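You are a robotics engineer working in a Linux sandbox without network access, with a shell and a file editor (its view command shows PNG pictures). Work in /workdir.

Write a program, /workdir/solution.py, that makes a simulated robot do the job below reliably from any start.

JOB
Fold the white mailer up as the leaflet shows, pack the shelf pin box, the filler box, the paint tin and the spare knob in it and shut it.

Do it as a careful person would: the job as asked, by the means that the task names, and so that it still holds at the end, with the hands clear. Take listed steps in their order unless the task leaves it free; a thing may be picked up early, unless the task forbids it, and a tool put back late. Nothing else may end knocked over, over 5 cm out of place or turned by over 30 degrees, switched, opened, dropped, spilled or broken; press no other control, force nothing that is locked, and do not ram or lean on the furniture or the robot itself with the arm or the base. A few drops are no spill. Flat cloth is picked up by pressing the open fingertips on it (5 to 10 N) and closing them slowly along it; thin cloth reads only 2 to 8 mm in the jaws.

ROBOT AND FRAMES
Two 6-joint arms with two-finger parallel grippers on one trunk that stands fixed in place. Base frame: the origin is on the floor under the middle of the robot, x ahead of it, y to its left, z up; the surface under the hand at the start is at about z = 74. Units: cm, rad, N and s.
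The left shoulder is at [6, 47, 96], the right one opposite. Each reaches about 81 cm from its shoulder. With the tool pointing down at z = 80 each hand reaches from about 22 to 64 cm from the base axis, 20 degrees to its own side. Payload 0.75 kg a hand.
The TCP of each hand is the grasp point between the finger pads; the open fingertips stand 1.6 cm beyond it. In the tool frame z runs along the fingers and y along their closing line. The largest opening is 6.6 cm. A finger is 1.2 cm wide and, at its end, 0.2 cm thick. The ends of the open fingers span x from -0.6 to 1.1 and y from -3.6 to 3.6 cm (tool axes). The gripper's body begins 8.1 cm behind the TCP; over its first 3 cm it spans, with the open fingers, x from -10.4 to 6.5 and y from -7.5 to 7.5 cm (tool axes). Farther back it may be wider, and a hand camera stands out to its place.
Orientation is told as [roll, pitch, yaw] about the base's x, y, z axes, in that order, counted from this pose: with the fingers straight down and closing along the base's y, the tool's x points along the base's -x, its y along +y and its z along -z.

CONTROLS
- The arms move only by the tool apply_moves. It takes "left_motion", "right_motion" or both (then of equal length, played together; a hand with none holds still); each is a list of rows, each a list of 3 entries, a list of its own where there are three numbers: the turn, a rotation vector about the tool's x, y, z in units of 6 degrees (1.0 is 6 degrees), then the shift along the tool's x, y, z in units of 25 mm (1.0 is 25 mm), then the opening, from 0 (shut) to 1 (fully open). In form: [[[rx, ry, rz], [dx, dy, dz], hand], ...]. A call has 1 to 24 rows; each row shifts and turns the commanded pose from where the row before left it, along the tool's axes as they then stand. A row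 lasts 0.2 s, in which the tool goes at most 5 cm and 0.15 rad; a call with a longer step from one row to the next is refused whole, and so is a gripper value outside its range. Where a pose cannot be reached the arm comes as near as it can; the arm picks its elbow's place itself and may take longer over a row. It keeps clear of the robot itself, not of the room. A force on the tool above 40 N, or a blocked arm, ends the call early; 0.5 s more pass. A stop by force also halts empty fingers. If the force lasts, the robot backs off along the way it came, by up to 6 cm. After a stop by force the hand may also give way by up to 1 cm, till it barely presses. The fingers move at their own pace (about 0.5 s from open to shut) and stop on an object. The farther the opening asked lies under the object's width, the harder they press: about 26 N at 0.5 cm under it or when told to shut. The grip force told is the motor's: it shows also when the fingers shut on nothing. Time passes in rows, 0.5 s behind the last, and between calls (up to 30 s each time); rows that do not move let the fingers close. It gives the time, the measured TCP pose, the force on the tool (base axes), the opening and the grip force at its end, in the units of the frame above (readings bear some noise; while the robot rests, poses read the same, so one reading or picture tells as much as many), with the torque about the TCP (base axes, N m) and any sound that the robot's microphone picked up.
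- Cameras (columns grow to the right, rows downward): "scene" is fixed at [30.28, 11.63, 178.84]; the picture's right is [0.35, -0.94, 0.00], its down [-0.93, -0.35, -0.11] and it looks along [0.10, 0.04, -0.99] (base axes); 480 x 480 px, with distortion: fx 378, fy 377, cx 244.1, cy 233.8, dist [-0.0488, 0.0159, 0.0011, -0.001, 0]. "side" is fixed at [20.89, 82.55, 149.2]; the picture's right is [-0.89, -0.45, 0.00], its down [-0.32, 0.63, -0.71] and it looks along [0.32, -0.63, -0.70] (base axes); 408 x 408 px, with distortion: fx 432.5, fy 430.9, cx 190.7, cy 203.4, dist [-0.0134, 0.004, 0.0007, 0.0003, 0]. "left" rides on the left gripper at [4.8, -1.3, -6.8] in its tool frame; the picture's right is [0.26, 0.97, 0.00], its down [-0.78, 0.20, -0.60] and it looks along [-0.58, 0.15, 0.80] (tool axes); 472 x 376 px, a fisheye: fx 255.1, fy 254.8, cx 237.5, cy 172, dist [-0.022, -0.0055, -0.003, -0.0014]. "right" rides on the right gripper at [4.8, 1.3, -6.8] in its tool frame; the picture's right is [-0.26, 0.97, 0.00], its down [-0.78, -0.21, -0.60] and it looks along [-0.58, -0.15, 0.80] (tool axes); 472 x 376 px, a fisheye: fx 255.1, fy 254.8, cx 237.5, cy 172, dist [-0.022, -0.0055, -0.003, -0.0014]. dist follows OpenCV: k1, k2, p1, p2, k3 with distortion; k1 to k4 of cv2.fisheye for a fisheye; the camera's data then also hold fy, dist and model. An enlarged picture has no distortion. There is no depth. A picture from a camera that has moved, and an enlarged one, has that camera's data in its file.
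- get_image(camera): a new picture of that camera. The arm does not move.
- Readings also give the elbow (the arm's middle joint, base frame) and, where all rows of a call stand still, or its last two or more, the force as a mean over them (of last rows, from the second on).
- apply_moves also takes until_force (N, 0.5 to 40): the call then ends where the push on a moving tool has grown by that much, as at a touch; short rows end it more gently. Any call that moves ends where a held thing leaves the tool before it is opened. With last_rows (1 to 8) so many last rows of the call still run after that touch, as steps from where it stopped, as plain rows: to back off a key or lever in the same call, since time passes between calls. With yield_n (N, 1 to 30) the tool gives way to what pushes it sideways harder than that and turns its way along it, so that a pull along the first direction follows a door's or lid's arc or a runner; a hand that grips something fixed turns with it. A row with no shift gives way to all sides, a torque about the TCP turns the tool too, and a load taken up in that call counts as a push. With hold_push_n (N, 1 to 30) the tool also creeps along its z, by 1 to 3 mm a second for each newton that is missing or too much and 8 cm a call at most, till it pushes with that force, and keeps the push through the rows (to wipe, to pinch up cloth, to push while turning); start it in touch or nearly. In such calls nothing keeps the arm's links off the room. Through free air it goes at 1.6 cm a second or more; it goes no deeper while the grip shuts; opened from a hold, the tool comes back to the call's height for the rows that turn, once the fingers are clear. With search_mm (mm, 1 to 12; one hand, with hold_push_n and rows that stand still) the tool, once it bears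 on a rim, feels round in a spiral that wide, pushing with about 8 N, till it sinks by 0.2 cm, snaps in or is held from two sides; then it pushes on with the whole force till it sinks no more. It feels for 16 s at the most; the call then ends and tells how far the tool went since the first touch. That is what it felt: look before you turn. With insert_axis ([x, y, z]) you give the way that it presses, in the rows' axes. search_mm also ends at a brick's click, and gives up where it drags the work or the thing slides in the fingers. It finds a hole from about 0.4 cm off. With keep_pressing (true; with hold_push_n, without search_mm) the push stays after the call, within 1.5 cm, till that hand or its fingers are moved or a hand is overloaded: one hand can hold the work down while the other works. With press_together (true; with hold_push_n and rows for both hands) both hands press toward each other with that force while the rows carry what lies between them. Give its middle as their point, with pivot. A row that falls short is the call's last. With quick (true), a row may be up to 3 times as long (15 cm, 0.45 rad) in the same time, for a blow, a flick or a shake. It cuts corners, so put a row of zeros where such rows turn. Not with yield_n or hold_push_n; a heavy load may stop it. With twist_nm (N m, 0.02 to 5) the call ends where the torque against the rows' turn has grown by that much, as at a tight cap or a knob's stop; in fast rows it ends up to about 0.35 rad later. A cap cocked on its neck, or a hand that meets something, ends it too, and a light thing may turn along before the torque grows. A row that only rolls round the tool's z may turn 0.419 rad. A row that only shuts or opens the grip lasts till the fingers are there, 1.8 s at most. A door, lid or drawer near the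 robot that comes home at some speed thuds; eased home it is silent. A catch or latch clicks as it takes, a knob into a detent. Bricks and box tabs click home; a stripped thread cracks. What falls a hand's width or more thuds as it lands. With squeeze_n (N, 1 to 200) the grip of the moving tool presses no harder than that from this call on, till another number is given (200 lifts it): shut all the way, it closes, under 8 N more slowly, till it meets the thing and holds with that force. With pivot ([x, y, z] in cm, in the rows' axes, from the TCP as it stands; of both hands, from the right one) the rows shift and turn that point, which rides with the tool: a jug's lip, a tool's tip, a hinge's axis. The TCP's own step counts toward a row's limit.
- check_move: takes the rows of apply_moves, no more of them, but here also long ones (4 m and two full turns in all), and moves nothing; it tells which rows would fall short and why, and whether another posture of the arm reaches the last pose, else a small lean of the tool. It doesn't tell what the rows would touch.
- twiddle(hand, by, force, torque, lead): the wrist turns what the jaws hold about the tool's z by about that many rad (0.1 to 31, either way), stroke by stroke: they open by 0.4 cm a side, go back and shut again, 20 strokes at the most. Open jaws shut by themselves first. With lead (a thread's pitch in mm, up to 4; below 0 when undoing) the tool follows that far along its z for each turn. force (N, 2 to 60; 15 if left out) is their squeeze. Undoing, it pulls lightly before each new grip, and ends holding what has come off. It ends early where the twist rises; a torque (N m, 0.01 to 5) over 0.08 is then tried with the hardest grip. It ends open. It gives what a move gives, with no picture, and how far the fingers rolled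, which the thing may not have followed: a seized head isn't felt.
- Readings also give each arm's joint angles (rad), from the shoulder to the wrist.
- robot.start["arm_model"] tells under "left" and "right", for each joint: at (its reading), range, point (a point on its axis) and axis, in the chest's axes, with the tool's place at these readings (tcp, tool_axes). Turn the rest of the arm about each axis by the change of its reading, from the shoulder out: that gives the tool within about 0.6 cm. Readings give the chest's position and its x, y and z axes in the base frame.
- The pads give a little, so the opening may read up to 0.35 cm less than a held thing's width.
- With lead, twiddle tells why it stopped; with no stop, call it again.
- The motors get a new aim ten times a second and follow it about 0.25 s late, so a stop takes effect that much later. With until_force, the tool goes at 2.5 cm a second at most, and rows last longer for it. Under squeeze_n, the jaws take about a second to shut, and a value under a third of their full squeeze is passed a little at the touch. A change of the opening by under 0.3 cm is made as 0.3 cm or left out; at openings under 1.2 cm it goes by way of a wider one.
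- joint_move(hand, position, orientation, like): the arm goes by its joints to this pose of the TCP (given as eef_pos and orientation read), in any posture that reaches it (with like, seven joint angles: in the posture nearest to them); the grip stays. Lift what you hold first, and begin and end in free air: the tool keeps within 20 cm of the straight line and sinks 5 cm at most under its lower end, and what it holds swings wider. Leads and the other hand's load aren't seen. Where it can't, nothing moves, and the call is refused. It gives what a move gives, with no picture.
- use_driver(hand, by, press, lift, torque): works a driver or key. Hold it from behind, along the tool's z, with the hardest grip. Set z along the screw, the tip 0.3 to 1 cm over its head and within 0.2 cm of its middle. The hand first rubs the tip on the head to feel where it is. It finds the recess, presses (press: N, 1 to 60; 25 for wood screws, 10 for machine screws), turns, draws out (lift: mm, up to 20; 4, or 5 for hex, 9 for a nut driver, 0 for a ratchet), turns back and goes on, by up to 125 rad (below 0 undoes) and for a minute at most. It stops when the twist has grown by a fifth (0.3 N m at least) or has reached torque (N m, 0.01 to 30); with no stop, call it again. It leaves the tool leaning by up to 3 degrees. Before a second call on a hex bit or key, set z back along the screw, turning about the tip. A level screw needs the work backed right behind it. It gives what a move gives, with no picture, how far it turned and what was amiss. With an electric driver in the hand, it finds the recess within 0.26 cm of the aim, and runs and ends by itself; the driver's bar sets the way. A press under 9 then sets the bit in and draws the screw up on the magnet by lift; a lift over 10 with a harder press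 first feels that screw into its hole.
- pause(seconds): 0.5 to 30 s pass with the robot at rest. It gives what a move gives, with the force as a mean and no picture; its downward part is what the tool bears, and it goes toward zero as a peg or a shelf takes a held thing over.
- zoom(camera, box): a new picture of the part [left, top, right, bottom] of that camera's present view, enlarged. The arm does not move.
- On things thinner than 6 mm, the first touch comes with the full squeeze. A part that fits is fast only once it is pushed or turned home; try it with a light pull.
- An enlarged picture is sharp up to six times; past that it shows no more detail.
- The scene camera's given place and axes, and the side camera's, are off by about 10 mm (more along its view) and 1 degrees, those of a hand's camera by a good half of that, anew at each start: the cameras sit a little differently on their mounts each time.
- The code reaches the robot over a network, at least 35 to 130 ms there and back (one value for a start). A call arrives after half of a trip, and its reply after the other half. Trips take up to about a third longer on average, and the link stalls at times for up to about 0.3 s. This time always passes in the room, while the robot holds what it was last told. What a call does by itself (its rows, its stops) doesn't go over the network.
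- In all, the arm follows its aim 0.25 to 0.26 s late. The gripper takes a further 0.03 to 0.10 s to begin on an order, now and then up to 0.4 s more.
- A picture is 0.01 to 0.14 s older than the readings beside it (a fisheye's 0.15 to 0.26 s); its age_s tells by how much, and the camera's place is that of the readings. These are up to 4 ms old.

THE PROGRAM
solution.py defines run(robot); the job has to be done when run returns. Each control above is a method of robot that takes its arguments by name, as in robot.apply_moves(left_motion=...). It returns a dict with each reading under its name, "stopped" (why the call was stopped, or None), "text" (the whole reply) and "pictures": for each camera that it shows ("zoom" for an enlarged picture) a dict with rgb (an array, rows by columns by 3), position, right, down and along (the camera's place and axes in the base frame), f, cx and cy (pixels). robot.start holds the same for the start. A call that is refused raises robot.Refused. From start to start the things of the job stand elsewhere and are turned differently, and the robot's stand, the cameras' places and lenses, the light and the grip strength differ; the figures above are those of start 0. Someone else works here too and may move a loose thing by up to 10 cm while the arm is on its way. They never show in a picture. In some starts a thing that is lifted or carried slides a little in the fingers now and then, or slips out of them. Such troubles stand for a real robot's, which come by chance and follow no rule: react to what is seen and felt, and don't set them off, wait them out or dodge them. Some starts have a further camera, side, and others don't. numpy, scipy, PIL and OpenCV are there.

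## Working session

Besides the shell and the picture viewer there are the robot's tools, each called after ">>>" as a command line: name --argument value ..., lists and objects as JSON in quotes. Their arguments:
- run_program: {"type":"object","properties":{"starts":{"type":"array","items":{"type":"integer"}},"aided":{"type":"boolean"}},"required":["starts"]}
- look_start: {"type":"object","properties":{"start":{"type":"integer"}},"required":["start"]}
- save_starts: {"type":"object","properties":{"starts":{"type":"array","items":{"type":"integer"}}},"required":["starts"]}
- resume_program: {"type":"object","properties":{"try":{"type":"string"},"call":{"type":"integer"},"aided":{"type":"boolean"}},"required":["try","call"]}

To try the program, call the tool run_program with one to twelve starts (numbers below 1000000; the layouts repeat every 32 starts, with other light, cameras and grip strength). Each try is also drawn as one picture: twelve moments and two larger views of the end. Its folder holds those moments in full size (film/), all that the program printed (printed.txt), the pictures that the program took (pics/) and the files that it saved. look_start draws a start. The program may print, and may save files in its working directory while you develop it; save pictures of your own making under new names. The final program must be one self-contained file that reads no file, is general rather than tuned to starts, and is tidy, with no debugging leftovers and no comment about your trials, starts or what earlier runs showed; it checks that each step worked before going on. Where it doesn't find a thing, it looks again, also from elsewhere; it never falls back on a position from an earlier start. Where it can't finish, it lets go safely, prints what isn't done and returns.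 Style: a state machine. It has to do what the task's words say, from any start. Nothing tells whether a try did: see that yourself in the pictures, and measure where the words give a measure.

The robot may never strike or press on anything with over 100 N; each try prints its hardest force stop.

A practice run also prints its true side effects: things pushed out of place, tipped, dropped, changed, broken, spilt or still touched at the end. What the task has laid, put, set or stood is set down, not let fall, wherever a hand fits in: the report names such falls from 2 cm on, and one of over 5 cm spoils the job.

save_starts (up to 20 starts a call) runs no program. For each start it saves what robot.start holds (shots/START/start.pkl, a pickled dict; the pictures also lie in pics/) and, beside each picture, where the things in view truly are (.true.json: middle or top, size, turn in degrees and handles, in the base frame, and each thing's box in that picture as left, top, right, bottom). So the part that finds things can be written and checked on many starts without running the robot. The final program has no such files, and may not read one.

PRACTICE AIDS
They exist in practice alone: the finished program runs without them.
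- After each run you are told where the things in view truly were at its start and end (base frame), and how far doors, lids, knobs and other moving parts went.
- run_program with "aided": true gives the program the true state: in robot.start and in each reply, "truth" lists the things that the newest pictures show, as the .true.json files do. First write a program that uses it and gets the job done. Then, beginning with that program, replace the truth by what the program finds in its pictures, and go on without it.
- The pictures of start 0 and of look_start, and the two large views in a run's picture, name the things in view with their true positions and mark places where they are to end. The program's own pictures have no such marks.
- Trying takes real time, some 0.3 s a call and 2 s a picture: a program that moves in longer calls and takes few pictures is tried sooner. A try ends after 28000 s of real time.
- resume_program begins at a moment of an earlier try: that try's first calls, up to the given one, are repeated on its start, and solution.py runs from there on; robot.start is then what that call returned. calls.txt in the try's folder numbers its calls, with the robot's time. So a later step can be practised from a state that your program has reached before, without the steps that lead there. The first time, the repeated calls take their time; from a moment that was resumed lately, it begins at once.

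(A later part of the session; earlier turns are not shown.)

```bash
cd /workdir; cat src/75_pack.py
```

```text
# ---------------------------------------------------------------- the things to pack

GROUND = TABLE + .3    # about where things stand: on the table, in the tray or in the mailer
WOOD = np.array([1.15, .97, .72])    # the table's colour in white light
COMPASS = np.c_[np.cos(np.arange(24) * 15 * DEG), np.sin(np.arange(24) * 15 * DEG)]


def tints(picture, camera, clear, bare):
    """How warm, how green and how bright each pixel is, gauged by the wood at the bare points of the table."""
    rgb = cv2.GaussianBlur(picture['rgb'].astype(np.float32), (0, 0), 1.2)
    pixels = 6 * np.unique(np.round(project(picture, camera, bare[np.linalg.norm(bare - camera[:3, 3], axis=1) < 55]) / 6), axis=0)
    wood = np.vstack([sample(rgb, pixels)[sample(clear, pixels) > .99], 200 * WOOD]) + 1
    wood = wood[wood[:, 0] > .6 * np.percentile(wood[:, 0], 80)]
    rgb = np.log(rgb / np.median(wood[np.argsort(wood[:, 2] / wood[:, 0])[:len(wood) * 3 // 4 + 1]], 0) * WOOD + .03)
    return rgb[..., 0] - rgb[..., 2], rgb[..., 1] - rgb[..., ::2].mean(2), rgb.mean(2)


class Item:
    """A thing to pack. Its frame lies under its middle, with x along it; sizes lists the ways in which it can lie."""

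    def __init__(self, name, sizes, slot, colours, level):
        self.name, self.sizes, self.colours, self.level = name, sizes, colours, level
        self.slot = pose(spin(2, np.pi / 2), (*slot, 2 * HALF))
        self.size, self.frame, self.packed = sizes[0], None, False
        self.last, self.missed = None, []    # where it was seen last, and where a close look did not show it

    @property
    def round(self):
        return self.size[0] == self.size[1]

    def misses(self, point):
        return sum(np.linalg.norm(point[:2] - place) < 3 for place in self.missed)

    def opening(self, grip):
        return min(OPEN, self.size[int(abs(grip[1, 1]) > .5)] + 2.3)

    def fits(self, gap):
        return gap < OPEN - .3 and any(abs(gap - width) < .7 for width in self.size[:2])

    def outline(self, size=None):
        length, width, height = size or self.size
        ring = COMPASS if length == width else COMPASS / abs(COMPASS).max(1, keepdims=True)
        return np.vstack([np.insert(ring * [length / 2, width / 2], 2, z, 1) for z in (0, height)])

    def turns(self):
        """The turns about the upright that leave its shape as it is."""
        return pose(spin(2, np.arange(0, 360, 20 if self.round else 180) * DEG))

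    def grips(self):
        """The hand's possible poses in the thing's frame."""
        turns = [spin(2, turn * DEG) @ spin(0, aside * DEG) @ spin(1, lean * DEG) @ DOWN
                 for turn in range(0, 360, 20 if self.round else 180)
                 for aside in ((0,) if self.round else (-7, 0, 7)) for lean in range(-40, 41, 5)]
        return [pose(R, max(1, self.size[2] - 1.2) * EZ + .4 * R[:, 2]) for R in turns]

    def blobs(self, tint, clear):
        """The pixels of each patch that has this thing's colour."""
        for mask in self.colours(*tint):
            mask = cv2.morphologyEx((mask * clear).astype(np.uint8), cv2.MORPH_CLOSE, disc(3))
            cv2.drawContours(mask, [c for c in cv2.findContours(mask, cv2.RETR_LIST, cv2.CHAIN_APPROX_NONE)[0] if len(c) < 100], -1, 1, 3)
            count, labels, stats, _ = cv2.connectedComponentsWithStats(opened(mask, 9).astype(np.uint8))
            for k in range(1, count):
                if 120 < stats[k, 4] < 15000 and self.level[0] < np.median(tint[2][labels == k]) < self.level[1]:
                    yield np.argwhere(labels == k)[:, ::-1]

    def find(self, picture, camera, clear, tint, near):
        """Fits the thing's silhouette to each such patch and takes the best and nearest fit, if there is a good one."""
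        table, fits = project(picture, camera, GRID).reshape(-1, 2), []
        for blob in self.blobs(tint, clear):
            start = GRID.reshape(-1, 3)[np.linalg.norm(table - blob.mean(0), axis=1).argmin()]
            extent, scale = (blob @ COMPASS.T).max(0), np.linalg.norm(start - camera[:3, 3]) / picture['f']
            if not .3 < len(blob) * scale ** 2 / (self.sizes[0][0] * self.sizes[0][1]) < 2.2:
                continue
            for size, yaw in itertools.product(self.sizes, (0, .8, 1.6, 2.4)):
                def frame(z):
                    return pose(spin(2, yaw + z[2]), (start[0] + z[0], start[1] + z[1], GROUND + z[3]))

                def misfit(z):
                    pixels = project(picture, camera, apply(frame(z), self.outline(size)))
                    return np.r_[((pixels @ COMPASS.T).max(0) + z[4] - extent) * scale, 1.5 * z[3], .3 * z[4]]
                fit = least_squares(misfit, np.zeros(5), max_nfev=15)
                odd = (.12 * (size != self.sizes[0]) + .006 * np.linalg.norm(start[:2] - near[:2])
                       + .05 * self.misses(start))
                fits.append((np.sqrt(fit.cost / 12) + odd, size, frame(fit.x)))
        error, size, frame = min(fits, key=lambda fit: fit[0], default=(np.inf, None, None))
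        if error < .4:
            self.size, self.frame, self.last, self.error = size, frame, frame[:3, 3], error
        return error < .4


class Knob(Item):
    """Stands on its wide head, with its narrow foot up."""

    def outline(self, size=None):
        points = super().outline(size)
        if (size or self.size) == self.sizes[0]:
            points = np.where(points[:, 2:] > 0, points * [.57, .57, 1], points + .55 * EZ)
        return points

    def fits(self, gap):
        return .7 < gap < 3.5


def make_items():
    def plain(warm, green, level):
        return (warm > np.where(level > -.3, -.22, -.14)) & (abs(green) < .12) & ((warm < .32) | (level < -1.5))

    def banded(*tint):
        mask = opened(plain(*tint), 5).astype(np.uint8)
        return [plain(*tint), cv2.morphologyEx(mask, cv2.MORPH_CLOSE, disc(13))]

    return [Item('paint tin', [(3.5, 3.5, 2.2), (3.5, 2.2, 3.5)], (-.6, 2.4), banded, (-.9, 9)),
            Knob('spare knob', [(3, 3, 2.2), (2.8, 2.2, 2.7)], (-.6, -1.3), lambda *c: [plain(*c), plain(*c) & (c[2] < -1.3)], (-9, -.75)),
            Item('filler box', [(7.2, 2.4, 1.8), (7.2, 1.8, 2.4)], (-4.2, .4), lambda warm, green, _: [warm - 4 * green > .6], (-9, 9)),
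            Item('shelf pin box', [(5.2, 3.6, 2), (5.2, 2, 3.6)], (3.6, .5), lambda _, green, __: [green > .17], (-9, 9))]


def lean_of(grip):
    return tuple(grip[2, :2].round(2))


def pick_poses(frames, grip):
    """Where the hand looks from, where it grips and how far it lifts."""
    at = frames @ grip
    return np.stack([at @ shift(z=-6.5), at, shift(z=7) @ at], -3)


class Packer(Folder):

    def __init__(self, robot):
        super().__init__(robot)
        self.items = make_items()
        self.carried = None    # the hand's side, the thing and where it was gripped

    def place_strokes(self, item, side):
        """The ways in which a hand can lower the thing into its slot."""
        others = [apply(other.slot, other.outline()) for other in self.items if other.packed]
        strokes, gap = [], item.size[1] + .5
        for grip in item.grips():
            T = shift(z=.2) @ item.slot @ grip
            stroke = Stroke([shift(0, -5, 10) @ T, shift(z=7.5) @ T, T], gap, self.box.angles, ('floor',), grip=grip)
            stroke.ease = min([stroke.clearance(side) - .3] + [finger_distance(apply(inv(T), p), gap).min() + .5 for p in others])
            if stroke.ease > 0:
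                strokes.append(stroke)
        return strokes

    def clutter(self, item):
        """Points on everything around the thing."""
        rim = along_lines([np.vstack([TRAY, TRAY[:1]])[:, :2] * .97], 1)[0] + 1.25 * EZ
        return np.vstack([apply(on_table(self.room.tray), rim), self.room.tall[self.room.tall[:, 1] < 30], apply(self.box.frame, card(self.box.angles)[::3])]
                         + [apply(other.frame, other.outline()[::2]) for other in self.items if other is not item and other.frame is not None])

    def pick_ease(self, arm, item, frames, grip, clutter):
        """How easily the arm takes the thing so from each of the frames, in each of its turns (negative: not at all)."""
        poses = pick_poses(frames[..., None, :, :] @ item.turns(), grip)
        ease = np.minimum(reach_margin(arm.side, poses, 1) - .03, .25) * 4
        if (ease > 0).any():
            near = apply(inv(poses[ease > 0, 1]), clutter)
            room = np.minimum(finger_distance(near, item.opening(grip)), body_distance(arm.side, near) - 1).min(-1)
            over = arm_distance(arm.side, inverse(arm.side, poses[ease > 0, :2]), clutter[clutter[:, 2] > TABLE + 5]).min(-1)
            ease[ease > 0] = np.min([ease[ease > 0], room, (over - 1) / 2], 0)
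        return ease

    def best_pick(self, arm, item, frame, grip, clutter):
        """The best of those for one frame, and the frame turned to suit."""
        ease = self.pick_ease(arm, item, frame, grip, clutter)
        return ease.max(), frame @ item.turns()[ease.argmax()]

    def place_options(self, arm, item):
        """For each lean of the grip, the arm's easiest way to lower the thing into its slot, and how easy it is."""
        frame = self.box.frame
        options = [(min(4 * (self.margin(arm, stroke, frame) - .03), .3 + stroke.ease), stroke) for stroke in self.place_strokes(item, arm.side)]
        options = sorted([option for option in options if option[0] > 0 and self.is_free(arm, option[1], frame)], key=lambda option: option[0])
        return list({lean_of(stroke.grip): (ease, stroke) for ease, stroke in options}.values())

    def best_transfer(self, arm, item, options, clutter):
        """The arm's easiest way to pack the thing: its ease, its stroke and the frame to pick from."""
        ways = [(min(ease, pick_ease), stroke, turned) for ease, stroke in options
                for pick_ease, turned in [self.best_pick(arm, item, item.frame, stroke.grip, clutter)]]
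        return max(ways, key=lambda way: way[0] + .3 * way[1].ease * (way[0] > 0), default=(-1, None, None))

    def best_relay(self, giver, item, options, clutter):
        """How this arm can set the thing down for the other to pack: the frame to pick from, the grip and that place."""
        for turn in (0, np.pi / 2)[:1 + (item.size[0] < OPEN - 1)]:
            grips = pose(spin(2, turn)) @ list({lean_of(grip): grip for grip in item.grips() if abs(grip[1, 1]) > .999}.values())
            picks = [(ease, frame, grip) for grip in grips for ease, frame in [self.best_pick(giver, item, item.frame, grip, clutter)] if ease > 0]
            if picks and options:
                break
        else:
            return None
        spots = np.meshgrid(np.arange(self.room.front + 6, 52, 2), np.arange(-16, 21, 2), np.arange(0, 1 if item.round else 180, 30) * DEG)
        places = shift(z=GROUND - TABLE) @ on_table(np.stack(spots, -1).reshape(-1, 3))
        beside = abs(apply(inv(places), clutter[clutter[:, 2] < TABLE + 5])[..., :2]) - np.divide(item.size[:2], 2)
        places = places[np.maximum(*columns(beside)).min(1) > 1.3]
        eases = np.max([np.minimum(ease, self.pick_ease(giver.partner, item, places, stroke.grip, clutter).max(1))
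                        for ease, stroke in options], 0)
        places, eases = places[eases > .1], eases[eases > .1]
        if not len(places):
            return None
        eases = np.array([np.minimum(np.minimum(eases, ease), self.pick_ease(giver, item, places, grip, clutter).max(1)) for ease, _, grip in picks])
        i, k = np.unravel_index((eases + .5 * (eases > 0) * [[abs(grip[2, 2])] for _, _, grip in picks]).argmax(), eases.shape)
        _, frame, grip = picks[i]
        return (frame, grip, self.best_pick(giver, item, places[k], grip, clutter)[1]) if eases[i, k] > 0 else None

    def spot_items(self, arm, items, near):
        """Takes a picture with this hand; gives those of the things that it shows."""
        picture = arm.picture()
        view = picture, arm.pose() @ arm.mount, clear_of_fingers(picture, arm.mount)
        tint = tints(*view, GRID[(self.room.free > 3) & (abs(GRID[..., 0] - self.room.front - 21) < 18)])
        return [item for item in items if item.find(*view, tint, near)]

    def seek(self, item):
        """Looks for a thing where it was last, in the tray, and all round; one that is nowhere else fell into the mailer."""
        tray = self.room.tray[:2]
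        last = tray if item.last is None else item.last[:2]
        for place in [last, tray, *(last + 11 * COMPASS[::4]), self.box.spot[:2], *(last + 24 * COMPASS[2::4])]:
            arm = self.right if place[1] < 6 else self.left
            poses = self.vantages(arm, np.r_[place, TABLE], 29, 34)[0]
            if len(poses):
                self.make_room(arm)
                self.travel(arm, min(poses[:25], key=lambda T: (T @ arm.mount)[2, :3] @ SIGHT), OPEN, 1)
                if item in self.spot_items(arm, [other for other in self.items if other.frame is None and not other.packed], place):
                    return
        item.packed = item.last is not None and self.over_mailer(item.last, 2)
        if not item.packed:
            item.missed = []
            raise Trouble('the %s is not in sight' % item.name)

    def take(self, arm, item, frame, grip):
        """Looks at the thing from close by and picks it up; False if it has to be planned for anew."""
        self.make_room(arm)
        for _ in range(4):
            self.travel(arm, pick_poses(frame, grip)[0], OPEN, 1)
            if not self.spot_items(arm, [item], frame[:, 3]):
                item.missed.append(frame[:2, 3])
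                if item.misses(frame[:, 3]) > 2:    # it has been seen here again and again from farther off
                    break
                item.frame = None
                return False
            aimed_at, frame = frame, min(item.frame @ item.turns(), key=lambda F: np.linalg.norm(F[:3, 0] - frame[:3, 0]))
            if np.linalg.norm(gap_between(aimed_at, frame) * [1, 1, 1, 5, 5, 5]) < 1.5:
                break
            if reach_margin(arm.side, pick_poses(frame, grip), 1) < 0:
                return False
        _, at, lifted = pick_poses(frame, grip)
        for T in (at @ shift(z=-2.5), at):
            arm.line(T, item.opening(grip), speed=1.2)
            arm.settle()
        arm.jaws(0, 10, 7)
        item.frame = None
        if not item.fits(arm.gap):
            raise Trouble('the %s is not between the fingers' % item.name)
        arm.gripping, item.offset = True, shift(*(inv(at) @ arm.pose())[:3, 3] * [1, 0, 1])
        self.carried = arm.side, item, at
        self.note('taken', arm=arm, snap=False)
        arm.line(lifted)
        return True

    def put_down(self, arm, item, poses):
        """Goes down through the poses and lets go, making sure first that the thing is still held."""
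        for T, speed in zip(poses[-2:], (2, 1)):
            arm.line(T @ item.offset, speed=speed)
            if not item.fits(arm.gap):
                raise Trouble('the %s has slipped out' % item.name)
            arm.settle()
        arm.gripping, self.carried = False, None
        arm.jaws(arm.gap + .8)
        self.note('put', arm=arm)
        arm.line(shift(z=8) @ arm.aimed_pose())

    def put_back(self):
        """After trouble on the way: sets a thing that is still held down where it came from, or notes where it fell."""
        side, item, at = self.carried
        arm = self.arms[side]
        arm.wait(1)
        item.last, item.missed = arm.pose()[:3, 3], []
        if item.fits(arm.gap):
            arm.resync()
            arm.gripping, item.last = True, at[:3, 3]
            self.travel(arm, shift(z=7) @ at, 0, 1)
            self.put_down(arm, item, [shift(z=7) @ at, at])
        self.carried = None

    def over_mailer(self, point, margin=0.):
        return within(PANELS['floor'].outline, apply(inv(self.box.frame), [point])[:, :2], -margin)[0]

    def pack(self, item):
        """Takes the thing a step nearer to its slot: finds it, packs it, hands it over or brings the mailer to suit."""
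        if item.frame is None:
            return self.seek(item)
        clutter = self.clutter(item)
        options = {arm: self.place_options(arm, item) for arm in self.arms.values()}
        (ease, stroke, frame), arm = max([(self.best_transfer(arm, item, options[arm], clutter), arm) for arm in options],
                                         key=lambda way: way[0][0])
        if ease > 0:
            if self.take(arm, item, frame, stroke.grip):
                self.travel(arm, self.box.frame @ stroke.poses[0], 0, 1)
                self.box.disturb(.4, 1.5)
                if not self.box.look(arm):
                    self.box.disturb(3, 8)
                    self.overview(arm)
                    self.travel(arm, self.box.frame @ stroke.poses[0], 0, 1)
                self.put_down(arm, item, self.box.frame @ stroke.poses)
                item.packed = True
            return
        if self.over_mailer(item.frame[:3, 3]):
            item.slot, item.frame, item.packed = inv(self.box.frame) @ item.frame, None, True
            return
        for arm in (self.right, self.left):
            way = self.best_relay(arm, item, options[arm.partner], clutter)
            if way:
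                frame, grip, place = way
                if self.take(arm, item, frame, grip):
                    poses = pick_poses(place, grip)[:0:-1]
                    self.travel(arm, poses[0], 0, 1)
                    self.put_down(arm, item, poses)
                    item.frame = place
                return
        strokes = self.place_strokes(item, 'left')
        self.make_room(self.left)
        worth = self.worth(strokes, self.free_spots()) * (SPOTS[..., 1] > min(self.box.spot[1] + 9, 36))
        self.bring(np.where(worth > .1, 60 * (.35 - worth), np.inf), lambda cell: any(self.possible(strokes, SPOT_FRAMES[cell], .1, .7)))
```

```bash
cd /workdir; cat src/78_lid.py src/80_job.py src/45_room.py
```

```text
# ---------------------------------------------------------------- the lid

TUCKED = 68    # a lid that stays down so far has its tuck behind the front wall


class Closer(Packer):

    def tuck_strokes(self, angles):
        lid, tuck = angles['lid'], angles['tuck']
        grips = [on_panel('tuck', (slant / 16, 24.2), slanted(1, 1, slant)) for slant in (0, -15, 15, -30, 30)]
        return self.bend_strokes(angles, 'tuck', grips, ['lid', 'tuck'], [(lid, tuck), (-9, 109)], [(lid, 66)], (lid, 62), 5)

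    def crease_strokes(self, angles, n):
        """Breaks a wing's stiff crease in a pinch, which also keeps the mailer from turning under the holding hand."""
        wing, sx = 'wing ' + n, SIGN[n]
        grips = [on_panel(wing, (sx * (11 - slant / 60), 17.2 + slant / 110), slanted(sx, 1, slant)) for slant in (0, 15, 30, 45)]
        return self.bend_strokes(angles, wing, grips, [wing], [(angles[wing],), (62,)], [(34,)], (33,), 4.5, holds=self.holds(angles, n))

    def wing_strokes(self, angles, n, top=161):
        """Pushes a wing round by its foot, where the lid gives least, until it lies almost on the lid."""
        wing, sx = 'wing ' + n, SIGN[n]
        path = through([wing, 'lid'], [(angles[wing], angles['lid']), (angles[wing] + 20, angles['lid'] + 5), (top, angles['lid'] - 5)], 9)
        shapes, turned = [{**angles, **step} for step in path], np.array([step[wing] for step in path])
        ways = [(first, last, roll) for first, last in (((45, 30), (50, -35)), ((60, 20), (55, -25))) for roll in (-90, -45, 0, 45, 90)]
        return [push_stroke(wing, (sx * 11.5, 16), shapes, turning(first, last, roll, sx, turned / top),
                            max((turned < 80).sum() - 1, 0), rest={wing: sprung_back(top - 5), 'lid': angles['lid']},
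                            holds=self.holds(angles, n))
                for first, last, roll in ways]

    def fork(self, shape):
        """The lean, the gap and the place of the front finger of a hand that has the lid and its tuck between its fingertips."""
        moves = placed(shape)
        front, back = apply(moves[INDEX['tuck']], [(0, 25, 0)])[0], apply(moves[INDEX['lid']], [(0, 17.9, 0)])[0]
        slope = np.arctan2(front[2] - back[2], back[1] - front[1])
        lean = min(slope, 25 * DEG)
        return lean, min(OPEN, np.linalg.norm(back - front) + slope - lean), front

    def shut_strokes(self, angles):
        """Curls the tuck in and brings it down behind the front wall; then the back finger alone presses the lid home."""
        lid = angles['lid']
        path = through(['lid', 'tuck'], [(lid, angles['tuck']), (np.clip(lid, 12, 48), 100), (np.clip(lid, 22, 48), 124), (75, 124)], 4)
        shapes = [{**angles, **step} for step in path]
        steps = [self.fork(shape) for shape in shapes]
        press = [(75, steps[-1][0] / DEG, steps[-1][1]), (75, -12, 4.4), (75, -2, OPEN), (90, 0, OPEN)]
        if lid > TUCKED:
            shapes, steps, press = [], [], [(65, 0, OPEN), (90, 0, OPEN)]
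        pauses = [3, len(steps) // 2, len(steps) - 4, len(steps) + 1] if steps else []
        for step in through(['lid', 'lean', 'gap'], press, 4)[1:]:
            shapes.append({**angles, 'lid': step['lid'], 'tuck': 90 + (90 - step['lid']) * .65})
            back = apply(placed(shapes[-1])[INDEX['lid']], [(0, 17.9, 0)])[0]
            steps.append((step['lean'] * DEG, step['gap'], back - spin(0, -step['lean'] * DEG)[:, 1] * step['gap']))
        strokes = []
        for aside, flip in itertools.product(np.array([0, -20, 20]) * DEG, (np.eye(4), FLIP)):
            poses = [pose(spin(0, -lean), front) @ pose(spin(1, aside) @ DOWN, (0, gap / 2, .5 * abs(aside))) @ flip for lean, gap, front in steps]
            strokes.append(Stroke([poses[0] @ shift(z=-4), *poses], [OPEN] + [step[1] for step in steps], [angles] + shapes,
                                  ('lid', 'tuck', 'front'), pauses=pauses))
        return strokes

    def shut(self, stroke):
        """Tells whether the finger went all the way down with the lid, and the lid is seen to stay there."""
        arm = self.left
        self.reach(arm, stroke)
        self.undertake({'lid': 90, 'tuck': 88}, {'lid': 78, 'tuck': 99}, {'lid': 48, 'tuck': 58})
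        for part in np.split(np.arange(len(stroke.poses)), stroke.pauses):
            arm.settle()
            self.trace(arm, stroke.poses[part], stroke.gaps[part], speed=.7, squeeze_n=8)
            self.note('shut %.0f/%.0f' % (stroke.shapes[part[-1]]['lid'], stroke.shapes[part[-1]]['tuck']))
        arm.follow([arm.aim] * 4, push=np.linspace(.25, 1, 4) * np.clip(26 - arm.force[2], 4, 18))
        self.note('pressed')
        home = self.box.hand(arm)[2, 3] < stroke.poses[-1, 2, 3] + .95
        arm.push = 0.
        arm.line(shift(z=8) @ arm.aimed_pose())
        self.check(arm, 6, hidden=['tuck'])
        return home and self.box.angles['lid'] > 85 and self.box.doubt['lid'] < 5


# ---------------------------------------------------------------- the job

class GiveUp(Exception):
    """A part of the job has been tried often enough."""


class Job(Closer):
    """The state machine. A state makes one stroke at a time, and names the next state once its part is seen to be done."""

    PARTS = {'prepare': 'getting ready', 'find': 'finding the mailer', 'stand_walls': 'standing the front and back walls up',
             'turn_ears': 'turning the ears in', 'close_sides': 'closing the sides', 'pack_things': 'packing the things',
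             'fold_wings': "folding the lid's wings", 'fold_tuck': 'folding the tuck flap', 'shut_lid': 'shutting the lid'}

    def __init__(self, robot):
        super().__init__(robot)
        self.state, self.upset = 'prepare', None
        self.tries = collections.Counter()
        self.folded = set()

    def attempt(self, what, most):
        self.tries[what] += 1
        if self.tries[what] > most:
            raise GiveUp('too many tries (%s)' % what)

    def unfolded(self, names, least, most_tries):
        """The first of these creases that has not yet been seen at the least angle; late tries are judged more mildly."""
        for name in names:
            late = self.tries[name] >= most_tries - 1
            if self.box.angles[name] > least - 6 * late and (late or self.box.doubt[name] < 7.5):
                self.folded.add(name)
            if name not in self.folded:
                self.attempt(name, most_tries)
                return name
        return None

    def sprung(self, names, least):
        """Those of the creases that are now under the least angle, and so have to be folded again."""
        sprung = {name for name in names if self.box.angles[name] < least}
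        self.folded -= sprung
        return sprung

    def sides(self):
        """The mailer's sides, that toward the left arm first."""
        return 'RL' if np.sin(self.box.spot[2]) > 0 else 'LR'

    # the states

    def prepare(self):
        for arm in self.arms.values():
            arm.calibrate()
        return 'find'

    def find(self):
        self.survey(np.array([46, 28]), 32 + 10 * self.setbacks, np.arange(-180, 180, 5) * DEG)
        return 'stand_walls'

    def stand_walls(self):
        angles, wall = self.box.angles, self.unfolded(['front', 'back'], 73, 13)
        if wall is None:
            return 'turn_ears'
        ears = [wall + ' ear ' + n for n in SIGN]
        ear = max(ears, key=angles.get)
        strokes = self.wall_strokes(angles, wall, ear[-1])
        if angles[wall] > 30:
            self.bend(self.choose(strokes))
        elif angles[ear] > RAISED and (self.handles(angles) or any(self.possible(self.fitting(strokes), self.box.frame, .08))):
            self.bend(self.choose(strokes, lambda: [self.wall_strokes({**angles, wall: 38, ear: 31}, wall, ear[-1])]))
        else:
            self.pry(self.best_pry(ears))
        return 'stand_walls'

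    def turn_ears(self):
        angles = self.box.angles
        ear = self.unfolded([wall + ' ear ' + n for n in self.sides() for wall in ('back', 'front')], 73, 5)
        if ear is None:
            return 'close_sides'
        n = ear[-1]

        def later():
            groups = [self.ear_strokes({**angles, ear: 88}, 'front', n)] if ear.startswith('back') else []
            if 'front ear ' + OPPOSITE[n] in self.folded:
                groups += [self.tilt_strokes({**angles, **dict.fromkeys(EARS, 88)}, side) for side in SIGN]
            return groups
        self.sweep(self.choose(self.ear_strokes(angles, PANELS[ear].parent, n), later))
        return 'turn_ears'

    def close_sides(self):
        angles = self.box.angles
        n = next((n for n in self.sides() if 'outer ' + n not in self.box.locked), None)
        if n is None:
            return 'pack_things'
        outer, top, inner = (angles[name] for name in side_names(n))
        if outer > 80 and top + inner > 150:
            self.box.lock(closed_side(n))
            return 'close_sides'
        if self.sprung(EARS, 62):
            return 'turn_ears'
        self.sprung(['outer ' + n], 15)
        flat = self.unfolded(['outer ' + n, 'outer ' + OPPOSITE[n]], 15, 5)
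        if flat:
            self.bend(self.choose(self.tilt_strokes(angles, flat[-1]), lambda: [self.tilt_strokes(angles, OPPOSITE[flat[-1]])]), 0)
        else:
            self.attempt('side ' + n, 5)
            self.roll(self.choose((self.reroll_strokes if top > 25 else self.roll_strokes)(angles, n)))
        return 'close_sides'

    def pack_things(self):
        item = next((item for item in self.items if not item.packed), None)
        if item is None:
            return 'fold_wings'
        self.attempt(item.name, 16)
        self.pack(item)
        return 'pack_things'

    def fold_wings(self):
        angles, wing = self.box.angles, self.unfolded(['wing ' + n for n in self.sides()], 88, 5)
        if wing is None:
            return 'fold_tuck'
        if angles[wing] < 15:
            self.bend(self.choose(self.crease_strokes(angles, wing[-1]), lambda: [self.wing_strokes({**angles, wing: 33}, wing[-1])]), 0)
            return 'fold_wings'
        ready = {**angles, wing: 95}
        last = 'wing ' + OPPOSITE[wing[-1]] in self.folded
        self.sweep(self.choose(self.wing_strokes(angles, wing[-1], 161 if angles[wing] < 70 else 170),
                               lambda: [self.tuck_strokes(ready), self.shut_strokes({**ready, 'tuck': 60})] if last else []))
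        return 'fold_wings'

    def fold_tuck(self):
        angles = self.box.angles
        if not self.unfolded(['tuck'], 42, 5):
            return 'shut_lid'
        self.bend(self.choose(self.tuck_strokes(angles), lambda: [self.shut_strokes({**angles, 'tuck': 60})]), 5)
        return 'fold_tuck'

    def shut_lid(self):
        if self.box.angles['lid'] < 30 and self.sprung(['wing L', 'wing R'], 76):
            return 'fold_wings'
        self.attempt('lid', 6)
        return None if self.shut(self.choose(self.shut_strokes(self.box.angles))) else 'shut_lid'

    # trouble

    def let_all_go(self):
        if self.carried:
            self.put_back()
        for arm in self.arms.values():
            if arm.reading[2, 3] < TABLE + 16 or arm.gripping:
                self.back_off(arm)

    def recover(self):
        """Frees the hands and finds the mailer and its folds anew, if need be with the scene camera."""
        box, was = self.box, self.box.spot.copy()
        self.let_all_go()
        if self.room is None or self.setbacks > 2:
            for arm in self.arms.values():
                self.park(arm)
        if self.room is not None:
            self.make_room(self.left)
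            try:
                self.check(self.left, 18, 3, 10)
            except Trouble:
                self.park(self.left)
                self.survey(box.spot, 22, box.spot[2] + np.arange(-60, 61, 5) * DEG * min(self.setbacks, 3))
        self.sure = isinstance(self.upset, Unseen) and np.linalg.norm((box.spot - was) * [1, 1, 15]) < 1.2
        self.upset = None

    def step(self):
        try:
            if self.upset:
                self.recover()
            self.state = getattr(self, self.state)()
            self.setbacks, self.sure = 0, False
        except (Trouble, ValueError, self.robot.Refused) as trouble:
            print('Trouble while %s: %s' % (self.PARTS[self.state], trouble))
            self.upset, self.setbacks = trouble, self.setbacks + 1
            self.attempt(self.PARTS[self.state], 9)

    def run(self):
        try:
            while self.state:
                self.step()
            print('The mailer is folded, packed and shut.')
        except GiveUp as why:
            parts = list(self.PARTS)
            print('Giving up after %s. Not done: %s.' % (why, '; '.join(self.PARTS[part] for part in parts[parts.index(self.state):])))
        for last_step in [self.let_all_go] * bool(self.state) + [lambda: self.make_room(self.right), lambda: self.make_room(self.left)]:
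            try:
                last_step()
            except (Trouble, self.robot.Refused) as trouble:
                print('While drawing the hands back:', trouble)


def run(robot):
    Job(robot).run()


# ---------------------------------------------------------------- the table from above

CELL = .5
GRID = np.stack(np.meshgrid(np.arange(10, 95, CELL), np.arange(-50, 90, CELL), [TABLE], indexing='ij'), -1)[:, :, 0]
TRAY = np.array([(-8.5, -10, 1), (8.5, -10, 1), (8.5, 10, 1), (-8.5, 10, 1)])
STAND_FRONT = 17.5    # nothing on the table may come nearer to the robot's stand


def cells(points):
    return (points[..., :2] - GRID[0, 0, :2]) / CELL


def opened(mask, size):
    return cv2.morphologyEx(mask.astype(np.uint8), cv2.MORPH_OPEN, disc(size)) > 0


def grown(mask, size):
    return cv2.dilate(mask.astype(np.uint8), disc(size)) > 0


class TopView:
    """A picture laid on the table's plane and sorted into wood, white card and blue tray."""

    def __init__(self, picture, camera):
        self.eye = camera[:3, 3]
        pixels = project(picture, camera, GRID)
        self.seen = ((pixels > 0) & (pixels < np.array(picture['rgb'].shape[1::-1]) - 1)).all(-1)
        self.rgb = sample(cv2.GaussianBlur(picture['rgb'].astype(np.float32), (0, 0), .7), pixels) + 4
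        warmth, bright = np.log(self.rgb[..., 0] / self.rgb[..., 2]), self.rgb.mean(-1)
        middle = self.seen & (abs(GRID[..., 0] - 50) < 15) & (abs(GRID[..., 1] - 15) < 50)
        lit = middle & (bright > .6 * np.percentile(bright[middle], 80))
        pale, warm = np.percentile(warmth[lit], [5, 75])
        level = np.median(bright[lit & (warmth > (pale + warm) / 2)])
        self.wood = self.seen & (warmth > .5 * pale + .5 * warm) & (bright > .3 * level)
        self.blue = self.seen & (warmth < pale - .25)
        self.white = self.seen & ~self.wood & ~self.blue & (bright > .68 * level)

    def cover(self, polygons):
        """The cells that polygons in the base frame hide in this view."""
        mask = np.zeros(GRID.shape[:2], np.uint8)
        for points in polygons:
            points = self.eye + (points - self.eye) * (self.eye[2] - TABLE) / np.maximum(self.eye[2] - points[:, 2:], 3)
            cv2.fillPoly(mask, [(cells(points)[:, ::-1] * 8).round().astype(np.int32)], 1, shift=3)
        return mask > 0

    def find(self, colour, polygons, near, radius, yaws):
        """The spot within the radius where a thing's silhouette fits best, and how well it fits (up to 1)."""
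        evidence = (2. * colour - self.wood - self.white - self.blue).astype(np.float32)
        allowed = np.linalg.norm(GRID[..., :2] - near[:2], axis=-1) < radius
        i, j = cells(np.asarray(near, float)).round().astype(int)
        fits = []
        for yaw in yaws:
            inside = self.cover([apply(on_table([*GRID[i, j, :2], yaw]), polygon) for polygon in polygons])
            border = grown(inside, 11) & ~inside
            kernel = (inside / inside.sum() - border / border.sum()).astype(np.float32) / 2
            score = cv2.filter2D(evidence, -1, kernel, anchor=(int(j), int(i)), borderType=cv2.BORDER_CONSTANT) * allowed
            at = np.unravel_index(score.argmax(), score.shape)
            fits.append((score[at], *GRID[at][:2], yaw))
        return np.array(max(fits)[1:]), max(fits)[0]


class Room:
    """Where the table begins and what else stands on it."""

    def __init__(self, view, spot, angles):
        mailer = grown(view.cover([apply(on_table(spot), face) for face in faces(angles)]), 9)
        known = view.seen & ~mailer & (abs(GRID[..., 1] - 20) < 45)
        wooden = (view.wood & known).sum(1) > .35 * known.sum(1)
        self.front = GRID[np.convolve(wooden, np.ones(8), 'valid').argmax(), 0, 0]
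        self.tray, score = view.find(view.blue, [TRAY], (42, -14), 30, np.arange(0, 180, 5) * DEG)
        if score < .25:
            raise Trouble('the tray is not in sight')
        low = view.cover([apply(on_table(self.tray), TRAY * [1.05, 1.05, 0])])
        tall = opened(view.white & ~mailer & ~grown(low, 5) & (GRID[..., 0] > self.front + 3), 3)
        tall = opened(cv2.morphologyEx(tall.astype(np.uint8), cv2.MORPH_CLOSE, disc(9)), 9)
        self.free, self.free_above = (cv2.distanceTransform((~taken).astype(np.uint8), cv2.DIST_L2, 3) * CELL for taken in (low | tall, tall))
        rim = np.unique((GRID[tall & grown(~tall, 3)] / 3).round(), axis=0) * [3, 3, 0]
        self.tall = np.vstack([rim + (TABLE + z) * EZ for z in range(0, 30, 4)])
        self.points = np.vstack([self.tall, GRID[::4, ::4][low[::4, ::4]] + 2.6 * EZ])

    def margin(self, angles, frames):
        """How well the mailer, so folded, stands on the table and clear of other things in each of the frames."""
        points = card(angles)
        stands = apply(frames, np.vstack([np.insert(PANELS['floor'].outline, 2, 0, 1), points.mean(0) * 1.5]))
        margins = [stands[..., 0].min(-1) - self.front - .5]
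        for part, free in ((points[points[:, 2] < 2.2], self.free), (points, self.free_above)):
            rim = cv2.convexHull(part[:, :2].astype(np.float32))[:, 0].astype(float)
            outline = np.vstack([rim, along_lines([np.vstack([rim, rim[:1]])], 5)[0][:, :2]])
            outline = apply(frames, part[np.linalg.norm(outline[:, None] - part[:, :2], axis=-1).argmin(1)])
            at = np.clip(cells(outline).round().astype(int), 0, np.array(free.shape) - 1)
            margins += [free[at[..., 0], at[..., 1]].min(-1) - 1.5, outline[..., 0].min(-1) - STAND_FRONT]
        return np.min(margins, 0)
```

```bash
cd /workdir; cat src/40_arm.py src/50_plan.py
```

```text
# ---------------------------------------------------------------- driving an arm

STIFFNESS = np.array([43, 265, 227, 35, 100, 35])
BACKLASH = -np.array([.15, .07, .15, .3, .17, .38]) * DEG


class Trouble(Exception):
    """A step went wrong in a way that calls for letting go and looking again."""


class Unseen(Trouble):
    """A picture does not show the mailer as it was expected."""


def servo_lag(q, heading):
    """How far the joints rest from their command, by weight and by friction against their last heading."""
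    hand = (spin(1, q[1] + q[2]) @ spin(2, q[3]) @ spin(1, q[4]))[0, 2]
    elbow = np.sin(q[1] + q[2]) + .35 * hand
    shoulder = elbow + 1.3 * np.sin(q[1] + CRANK)
    weight = np.array([0, 11.5 * shoulder, 16 * elbow - 4.5, 0, 4 * hand, 0])
    return 1e-3 * (weight - heading * np.array([5.2, 2 + 5.7 * shoulder, 6.5, 2, 1, 4]))


class Arm:
    """Moves one arm by joint aims, leading the command by what the soft joints lag."""

    def __init__(self, robot, side):
        self.robot, self.side = robot, side
        self.offset = np.zeros(6)    # the joints' true angles less their readings
        self.trim = np.zeros(6)      # what the last picture showed beyond that
        self.bias = np.zeros(6)      # the lag that the model misses
        self.heading = np.zeros(6)
        self.push = 0.               # downward force, in N
        self.leaning = False         # keeps the big joints' friction lead as it is
        self.gripping = False
        self.seen = False
        self.adrift = False          # a stop has left the command only roughly known
        self.partner = None
        self.clicks = 0
        self.read(robot.start)
        self.grip = min(self.gap, OPEN)
        self.mount = self.sample = None

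    def read(self, reply):
        R = Rotation.from_euler('xyz', reply[self.side + '_orientation']).as_matrix() @ DOWN
        self.reading = pose(R, reply[self.side + '_eef_pos'] + R @ TIP)
        self.wrist = 1 if reply[self.side + '_joint angles'][5] > 0 else -1
        self.q = inverse(self.side, self.reading, self.wrist)
        self.gap = reply[self.side + '_opening']
        self.force, self.torque = (np.array(reply[self.side + name]) for name in ('_wrist_force', '_torque'))
        self.clicks += ''.join(re.findall(r'heard:.*', reply.get('text', ''))).count('click')

    def swing(self, q):
        """Goes by the joints, which also gives the arm a known command."""
        T = forward(self.side, q)
        angles = Rotation.from_matrix(T[:3, :3] @ DOWN).as_euler('xyz')
        reply = self.robot.joint_move(hand=self.side, position=apply(T, [-TIP])[0].tolist(), orientation=angles.tolist(),
                                      like=np.insert(q * JOINT_SENSE[self.side], 2, 0).tolist())
        self.read(reply)
        self.command, self.aim, self.heading, self.bias, self.adrift = T, self.q.copy(), np.zeros(6), np.zeros(6), False
        if reply['stopped']:
            self.halted(reply)
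            raise Trouble(reply['stopped'])

    def halted(self, reply):
        """A stop sets the commands of both arms to where the hands are."""
        self.partner.read({**reply, 'text': ''})
        for arm in (self, self.partner):
            arm.command, arm.adrift = arm.reading, True

    def relax(self):
        self.push, self.leaning, self.gripping = 0., False, False

    def resync(self):
        self.swing(inverse(self.side, shift(z=1) @ self.reading, self.wrist))

    def cross(self, q, gap):
        """Goes to joint angles through free air, swinging where the wrist passes its straight position."""
        if q[4] * self.aim[4] < 0:
            near, far = (self.aim + (q - self.aim) * np.clip((s * STRAIGHT * self.wrist - self.aim[4]) / (q[4] - self.aim[4]), 0, 1)
                         for s in (1, -1))
            self.follow([near], gap, speed=4.5, turn=.14)
            self.swing(far)
        self.follow([q], gap, speed=4.5, turn=.14)

    def links(self):
        return self.q + BACKLASH * self.heading

    def pose(self):
        """Where the hand truly is, as well as is known."""
        return nudged(forward(self.side, self.links() + self.offset), self.trim)

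    def aimed_pose(self):
        return nudged(forward(self.side, self.aim + self.offset), self.trim)

    def aim_for(self, T, wrist=None):
        return inverse(self.side, nudged(T, -self.trim), wrist or self.wrist) - self.offset

    def learn_lag(self):
        self.bias += wrap(self.links() - self.aim)

    def settle(self, within=.35):
        """Makes up for what the hand, in free air, has come to rest off its aim."""
        if np.linalg.norm(gap_between(self.pose(), self.aimed_pose())[:3]) > within:
            self.learn_lag()
            self.follow([self.aim] * 2)

    def level(self):
        """Rocks the pressing hand until both of its open fingers bear."""
        step, last = .9 * DEG, 0
        for _ in range(9):
            T = self.aimed_pose()
            axis = unit(np.cross(T[:3, 1], EZ))
            twist = self.torque @ axis
            step, last = step / (1 + (twist * last < 0)), twist
            aim = self.aim_for(about(T[:3, 3], axis * step * np.sign(twist)) @ T)
            if abs(twist) < .25 or joint_room(aim) < -.12:
                break
            self.follow([aim] * 2)

    def commanded(self, q, last):
        step = q - last
        step[:3] *= not self.leaning
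        self.heading = np.clip(self.heading + step / .001, -1, 1)
        lead = -BACKLASH * self.heading - servo_lag(q, self.heading) - self.bias
        return forward(self.side, q + lead - tip_jacobian(self.side, q)[2] * self.push / 100 / STIFFNESS)

    def follow(self, aims, gaps=None, push=None, speed=2., turn=.1, **options):
        """Goes through joint aims, at most speed (cm) and turn (rad) a row, with these jaw gaps and pushes."""
        gaps = np.broadcast_to(self.grip if gaps is None else gaps, len(aims))
        pushes = np.broadcast_to(self.push if push is None else push, len(aims))
        if joint_room(np.array(aims)).min() < -.17:
            raise Trouble('a pose is out of reach')
        targets = []
        for q, gap, self.push in zip(aims, gaps, pushes):
            q0, gap0 = self.aim, self.grip
            way = forward(self.side, np.linspace(q0, q, 9))
            steps = np.array([gap_between(a, b) for a, b in zip(way, way[1:])])
            n = int(8 * max(np.linalg.norm(steps[:, :3], axis=1).max() / speed,
                            np.linalg.norm(steps[:, 3:], axis=1).max() / turn)) + 1
            for f in (np.arange(n) + 1) / n:
                target = self.commanded(q0 + f * (q - q0), self.aim)
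                self.aim, self.grip = q0 + f * (q - q0), gap0 + f * (gap - gap0)
                targets.append((target, self.grip))
        self.play(targets, options)

    def play(self, targets, options):
        """Sends commanded poses and gaps as rows; it goes on after card has left fingers that were not to hold it."""
        while targets:
            rows, done, command = [], [], self.command
            for k, (target, gap) in enumerate(targets):
                way = between(command, target, 4.6, .145)
                if len(rows) + len(way) > 24:
                    break
                for T in way:
                    step = shift(*TIP) @ inv(command) @ T @ shift(*-TIP)
                    rows.append([(rotvec(step[:3, :3]) / (6 * DEG)).tolist(), (step[:3, 3] / 2.5).tolist(),
                                 float(np.clip(gap / OPEN, 0, 1))])
                    command = T
                    done.append(k + 1)
            reply = self.robot.apply_moves(**{self.side + '_motion': rows}, **options)
            self.read(reply)
            self.command, why, row = command, reply['stopped'], len(rows)
            if why:
                self.halted(reply)
                if self.gripping or 'left the tool' not in why:
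                    self.relax()
                    self.aim = self.links()
                    raise Trouble(why)
                if self.partner.push:
                    self.partner.follow([self.partner.aim] * 2)
                row = min(row, int(next(iter(re.findall(r'row (\d+)', why)), row)))
            targets = targets[max(done[row - 1] - bool(why), 1):]

    def trace(self, poses, gaps=None, **options):
        """Goes through poses in the base frame."""
        self.follow(self.aim_for(np.array(poses)), gaps, **options)

    def line(self, T, gap=None, **options):
        way = between(self.aimed_pose(), T, options.get('speed', 2.) * .95, options.get('turn', .1) * .95)
        self.trace(way, np.linspace(self.grip, self.grip if gap is None else gap, len(way) + 1)[1:], **options)

    def jaws(self, gap, squeeze=200, rows=3):
        self.follow([self.aim] * rows, gap, squeeze_n=squeeze)

    def wait(self, seconds):
        self.read(self.robot.pause(seconds=seconds))

    def calibrate(self):
        self.resync()
        self.jaws(OPEN)
        self.sample = self.picture()
        self.mount = find_mount(self.sample, self.side, self.gap)

    def picture(self):
        """A picture is older than the readings, so the hand has to rest first."""
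        self.wait(.5)
        return self.robot.get_image(camera=self.side)['pictures'][self.side]

    def outline(self):
        return arm_outline(self.side, self.q + self.offset, self.gap)


# ---------------------------------------------------------------- keeping track of the mailer

LEAST_SHARE = .5    # of the edges that a picture should show


class Tracker:
    """Estimates the mailer's place and folds, and the arms' joint offsets, from the hand cameras."""

    def __init__(self, arms):
        self.arms = arms
        self.x = np.zeros(16)    # the mailer's x, y, yaw and height, then each arm's offsets
        self.P = np.diag(np.r_[1, 1, 1, .2, np.tile(np.array([.6, .6, .8, 1.5, 1.5, 1.5]) * DEG, 2)] ** 2)
        self.angles = dict.fromkeys(NAMES[1:], 0.)
        self.doubt = dict.fromkeys(NAMES[1:], .3)
        self.slide = np.zeros(3)
        self.outcomes = []    # the folds that the last stroke may have left
        self.locked = set()   # creases that the closed sides hold fast

    @property
    def spot(self):
        return self.x[:3]

    @property
    def frame(self):
        return shift(z=self.x[3]) @ on_table(self.x[:3])

    def disturb(self, cm, degrees, spot=None):
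        """The mailer may have slid and turned by about this much."""
        if spot is not None:
            self.x[:3] = spot
        self.slide = np.hypot(self.slide, [cm, cm, degrees * DEG])

    def expect(self, angles, doubt):
        for name in set(angles) - self.locked:
            narrow = name.startswith('top')    # no picture tells this crease from the next
            self.angles[name], self.doubt[name] = angles[name], min(doubt, 5.5) if narrow else doubt

    def lock(self, angles):
        self.expect(angles, 1)
        self.locked |= set(angles)

    def hand(self, arm):
        return inv(self.frame) @ arm.pose()

    def prior(self, arm, hand, folds=()):
        loose = np.r_[[.5] * 3, [1.3 * DEG] * 3] * (1 if arm.seen else 2)
        spread = np.r_[self.slide + 1e-3, loose, np.array(list(self.doubt.values())) * DEG]
        return hand @ arm.mount, hand[:3, 3], {**self.angles, **{name: folds[name] for name in set(folds) - self.locked}}, spread

    def fit(self, arm, picture):
        """The best fit over the possible outcomes; None if there is none."""
        fitters = [EdgeFit(picture, *self.prior(arm, self.hand(arm), folds)) for folds in self.outcomes or [{}]]
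        fits = [dict(fit, fitter=fitter, spot=self.spot.copy()) for fitter in fitters for fit in [fitter.solve()] if fit]
        return max(fits, key=lambda fit: fit['score'], default=None)

    def search(self, arm, picture):
        """The same, but a poor fit is tried again more freely; a mailer that may have moved far is sought by its silhouette."""
        spot, slide = self.spot.copy(), self.slide
        fits = [self.fit(arm, picture)]
        if slide[0] > 2:
            view = TopView(picture, arm.pose() @ arm.mount)
            self.x[:3], _ = view.find(view.white, faces(self.angles), spot, 12, spot[2] + np.arange(-24, 25, 4) * DEG)
        if slide[0] > 2 or slide[0] < 1 and fits[0] and fits[0]['share'] < LEAST_SHARE + .1:
            self.slide = np.array([1.2, 1.2, 4 * DEG])
            fits.append(self.fit(arm, picture))
            self.x[:3], self.slide = spot, slide
        return max(filter(None, fits), key=lambda fit: fit['score'], default=None)

    def look(self, arm):
        """Takes a picture with this hand and, if the mailer is recognised in it, updates everything."""
        fit = self.search(arm, arm.picture())
        if fit is None or fit['share'] < LEAST_SHARE:
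            return False
        if fit['good'].sum() < 15:    # a glimpse confirms a place that is known, but measures nothing
            return self.slide[0] < .8
        self.x[:3] = fit['spot']
        move, angles = fit['fitter'].state(fit['z'])
        for name, sd in zip(NAMES[1:], np.sqrt(np.diag(fit['covariance'])[9:]) / DEG):
            due, found = (fit[key][fit['owner'] == INDEX[name]].sum() for key in ('weight', 'good'))
            doubt = self.doubt[name]
            if due > 8 and found < .22 * due:    # the panel is not where it is thought to be
                angles[name], doubt = self.angles[name], min(30, max(1.3 * doubt, 6 + .3 * abs(self.angles[name])))
            elif sd < .5 * doubt:
                doubt = max(1.5 * sd, .3 + .01 * angles[name])
            self.expect({name: angles[name]}, doubt)
        unsure = [{name: angle for name, angle in folds.items() if self.doubt[name] > 5} for folds in self.outcomes]
        self.outcomes = [folds for folds in unsure if folds]
        hand = self.hand(arm)
        A = np.c_[np.array([[1, 0, 0, 0, 0, 0], [0, 1, 0, 0, 0, 0], [-hand[1, 3], hand[0, 3], 0, 0, 0, 1]]).T, np.eye(6)]
        self.update(arm, move @ hand, A @ fit['covariance'][:9, :9] @ A.T)
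        return True

    def update(self, arm, hand, noise):
        own = slice(4, 10) if arm.side == 'left' else slice(10, 16)

        def predicted(x):
            return inv(shift(z=x[3]) @ on_table(x[:3])) @ forward(arm.side, arm.links() + x[own])

        self.P[:3, :3] += np.diag(self.slide ** 2)
        now = predicted(self.x)
        H = np.stack([gap_between(now, predicted(self.x + e)) / 1e-5 for e in 1e-5 * np.eye(16)], 1)
        S = H @ self.P @ H.T + noise + np.diag(np.r_[[.2] * 3, [.5 * DEG] * 3] ** 2)
        gain = self.P @ H.T @ np.linalg.inv(S)
        self.x += gain @ gap_between(now, hand)
        self.P -= gain @ H @ self.P
        self.slide = np.zeros(3)
        self.arms['left'].offset, self.arms['right'].offset = self.x[4:10].copy(), self.x[10:].copy()
        arm.trim = gap_between(forward(arm.side, arm.links() + arm.offset), self.frame @ hand)
        arm.seen = True


# ---------------------------------------------------------------- planning

HAND_FRONT = 19.5    # no hand may come nearer to the robot's stand
ARM_RADIUS = 3.5


class Stroke:
    """A hand's way in the mailer's frame: poses, jaw gaps, the mailer's folds at each, and what the fingers may touch."""

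    def __init__(self, poses, gaps, shapes, touch=(), **details):
        self.wrist = 1
        self.holds = None    # poses in which the right hand may hold the mailer meanwhile
        self.rest = {}       # the folds that the stroke should leave
        self.poses = np.array(poses)
        self.gaps = np.broadcast_to(gaps, len(poses))
        self.shapes = shapes if isinstance(shapes, list) else [shapes] * len(poses)
        self.touch = touch
        self.keys = np.unique(np.linspace(0, len(poses) - 1, 14).round().astype(int))
        self.__dict__.update(details)

    def other_wrist(self):
        twin = copy.copy(self)
        twin.wrist = -self.wrist
        return twin

    def clearance(self, side):
        """How far the hand keeps from the table and from the card that it is not meant to touch."""
        untouched = ~np.isin(CARD_OWNER, [INDEX[name] for name in self.touch])
        least = apply(self.poses, body_corners(side))[..., 2].min()
        for k in self.keys:
            points = apply(inv(self.poses[k]), card(self.shapes[k]))
            least = min(least, body_distance(side, points).min() - HALF,
                        finger_distance(points[untouched], self.gaps[k]).min() - HALF + .5)
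        return least


def stand_room(side, T):
    """How far hands at these poses keep from the robot's own stand."""
    corners = np.insert(np.vstack([body_corners(side), finger_corners(OPEN)]), 3, 1, 1)
    x, z = (corners @ T[..., axis, :].reshape(-1, 4).T for axis in (0, 2))
    return np.maximum(x - HAND_FRONT, z - 104).min(0).reshape(T.shape[:-2])


def reach_margin(side, poses, wrist):
    """How well an arm can follow poses (..., k, 4, 4) without a jump; positive if it can."""
    q = inverse(side, poses, wrist)
    margin = np.minimum(joint_room(q), stand_room(side, poses) / 20).min(-1)
    return np.where(abs(np.diff(q, axis=-2)).max((-1, -2), initial=0) < 1.2, margin, -1)


def arm_distance(side, q, points):
    elbow, wrist = elbow_and_wrist(side, q)
    return np.minimum(segment_distance(elbow, wrist, points).min(-1),
                      segment_distance(0 * elbow + SHOULDER[side], elbow, points).min(-1)) - ARM_RADIUS


def free_distance(side, q, gap, points):
    """How far the whole arm, at each of the joint angles q, keeps from the points and the table."""
    T = forward(side, q)
    local = apply(inv(T), points)
    lowest = apply(T, np.vstack([body_corners(side), finger_corners(gap)]))[..., 2].min(-1) - TABLE
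    return np.min([body_distance(side, local).min(-1), finger_distance(local, gap).min(-1),
                   arm_distance(side, q, points), lowest, stand_room(side, T) + 2.5], 0)


def route(side, start, goal, gap, points, want, rng):
    """Joint angles that lead from start to goal clear of the points; None if no way is found."""
    ends = free_distance(side, np.array([start, goal]), gap, points)
    tips = forward(side, np.array([start, goal]))

    def clear(way):
        steps = np.vstack([np.linspace(a, b, int(abs(b - a) @ [25, 25, 20, 10, 10, 6]) + 6) for a, b in zip(way, way[1:])])
        for q in (steps[5::16], steps[3::4], steps):
            near = np.linalg.norm(forward(side, q)[:, None, :3, 3] - tips[:, :3, 3], axis=-1)
            need = np.minimum(want, (ends - .15 + .15 * np.maximum(near - 4 * (ends < .6), 0)).min(1)) + 3 * (abs(q[:, 4]) < STRAIGHT - .1)
            if (free_distance(side, q, gap, points) < need).any():
                return False
        return True

    if clear([start, goal]):
        return [goal]
    for _ in range(4):
        ways = []
        for size in np.repeat([4, 8, 13, 20, 28], 60):
            vias = [nudged(T @ shift(z=-rng.uniform(0, size / 2)),
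                           np.r_[rng.normal(0, size / 4, 2), rng.uniform(0, size), rng.normal(0, size / 100, 3)]) for T in tips]
            vias = np.array([inverse(side, T, np.sign(q[4])) for T, q in zip(vias, (start, goal))])
            ways += [np.array([start, *v, goal]) for v in (vias, vias[:1], vias[1:]) if joint_room(v).min() > -.05]
        for way in sorted(ways, key=lambda way: np.linalg.norm(np.diff(way, axis=0) * [4, 4, 3, 1, 1.5, .7], axis=1).sum()):
            if clear(way):
                return list(way[1:])
    return None


SPOTS = np.stack(np.meshgrid(np.arange(26., 59, 2), np.arange(6., 63, 2), np.arange(-180, 180, 10) * DEG, indexing='ij'), -1)
SPOT_FRAMES = on_table(SPOTS)


def spot_cell(spot):
    cell = np.round((spot - SPOTS[0, 0, 0]) / [2, 2, 10 * DEG]).astype(int)
    return (*np.clip(cell[:2], 0, np.array(SPOTS.shape[:2]) - 1), cell[2] % SPOTS.shape[2])


def spread_from(start, cost, q):
    """The least cost of dragging from the start cell to each cell, and each cell's step back."""
    steps = [(i, j, k) for i in (-1, 0, 1) for j in (-1, 0, 1) for k in (-1, 0, 1) if i or j or k]
    prices = []
    for step in steps:
        price = cost * np.linalg.norm(step) + np.where(abs(q - np.roll(q, step, (0, 1, 2))).max(-1) < 1, 0, np.inf)
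        if step[0]:
            price[0 if step[0] > 0 else -1] = np.inf
        if step[1]:
            price[:, 0 if step[1] > 0 else -1] = np.inf
        prices.append(price)
    total, back = np.full(cost.shape, np.inf), np.zeros(cost.shape + (3,), int)
    total[start], changed = 0, True
    while changed:
        changed = False
        for step, price in zip(steps, prices):
            offer = np.roll(total, step, (0, 1, 2)) + price
            better = offer < total - 1e-6
            total[better], back[better] = offer[better], step
            changed |= better.any()
    return total, back
```

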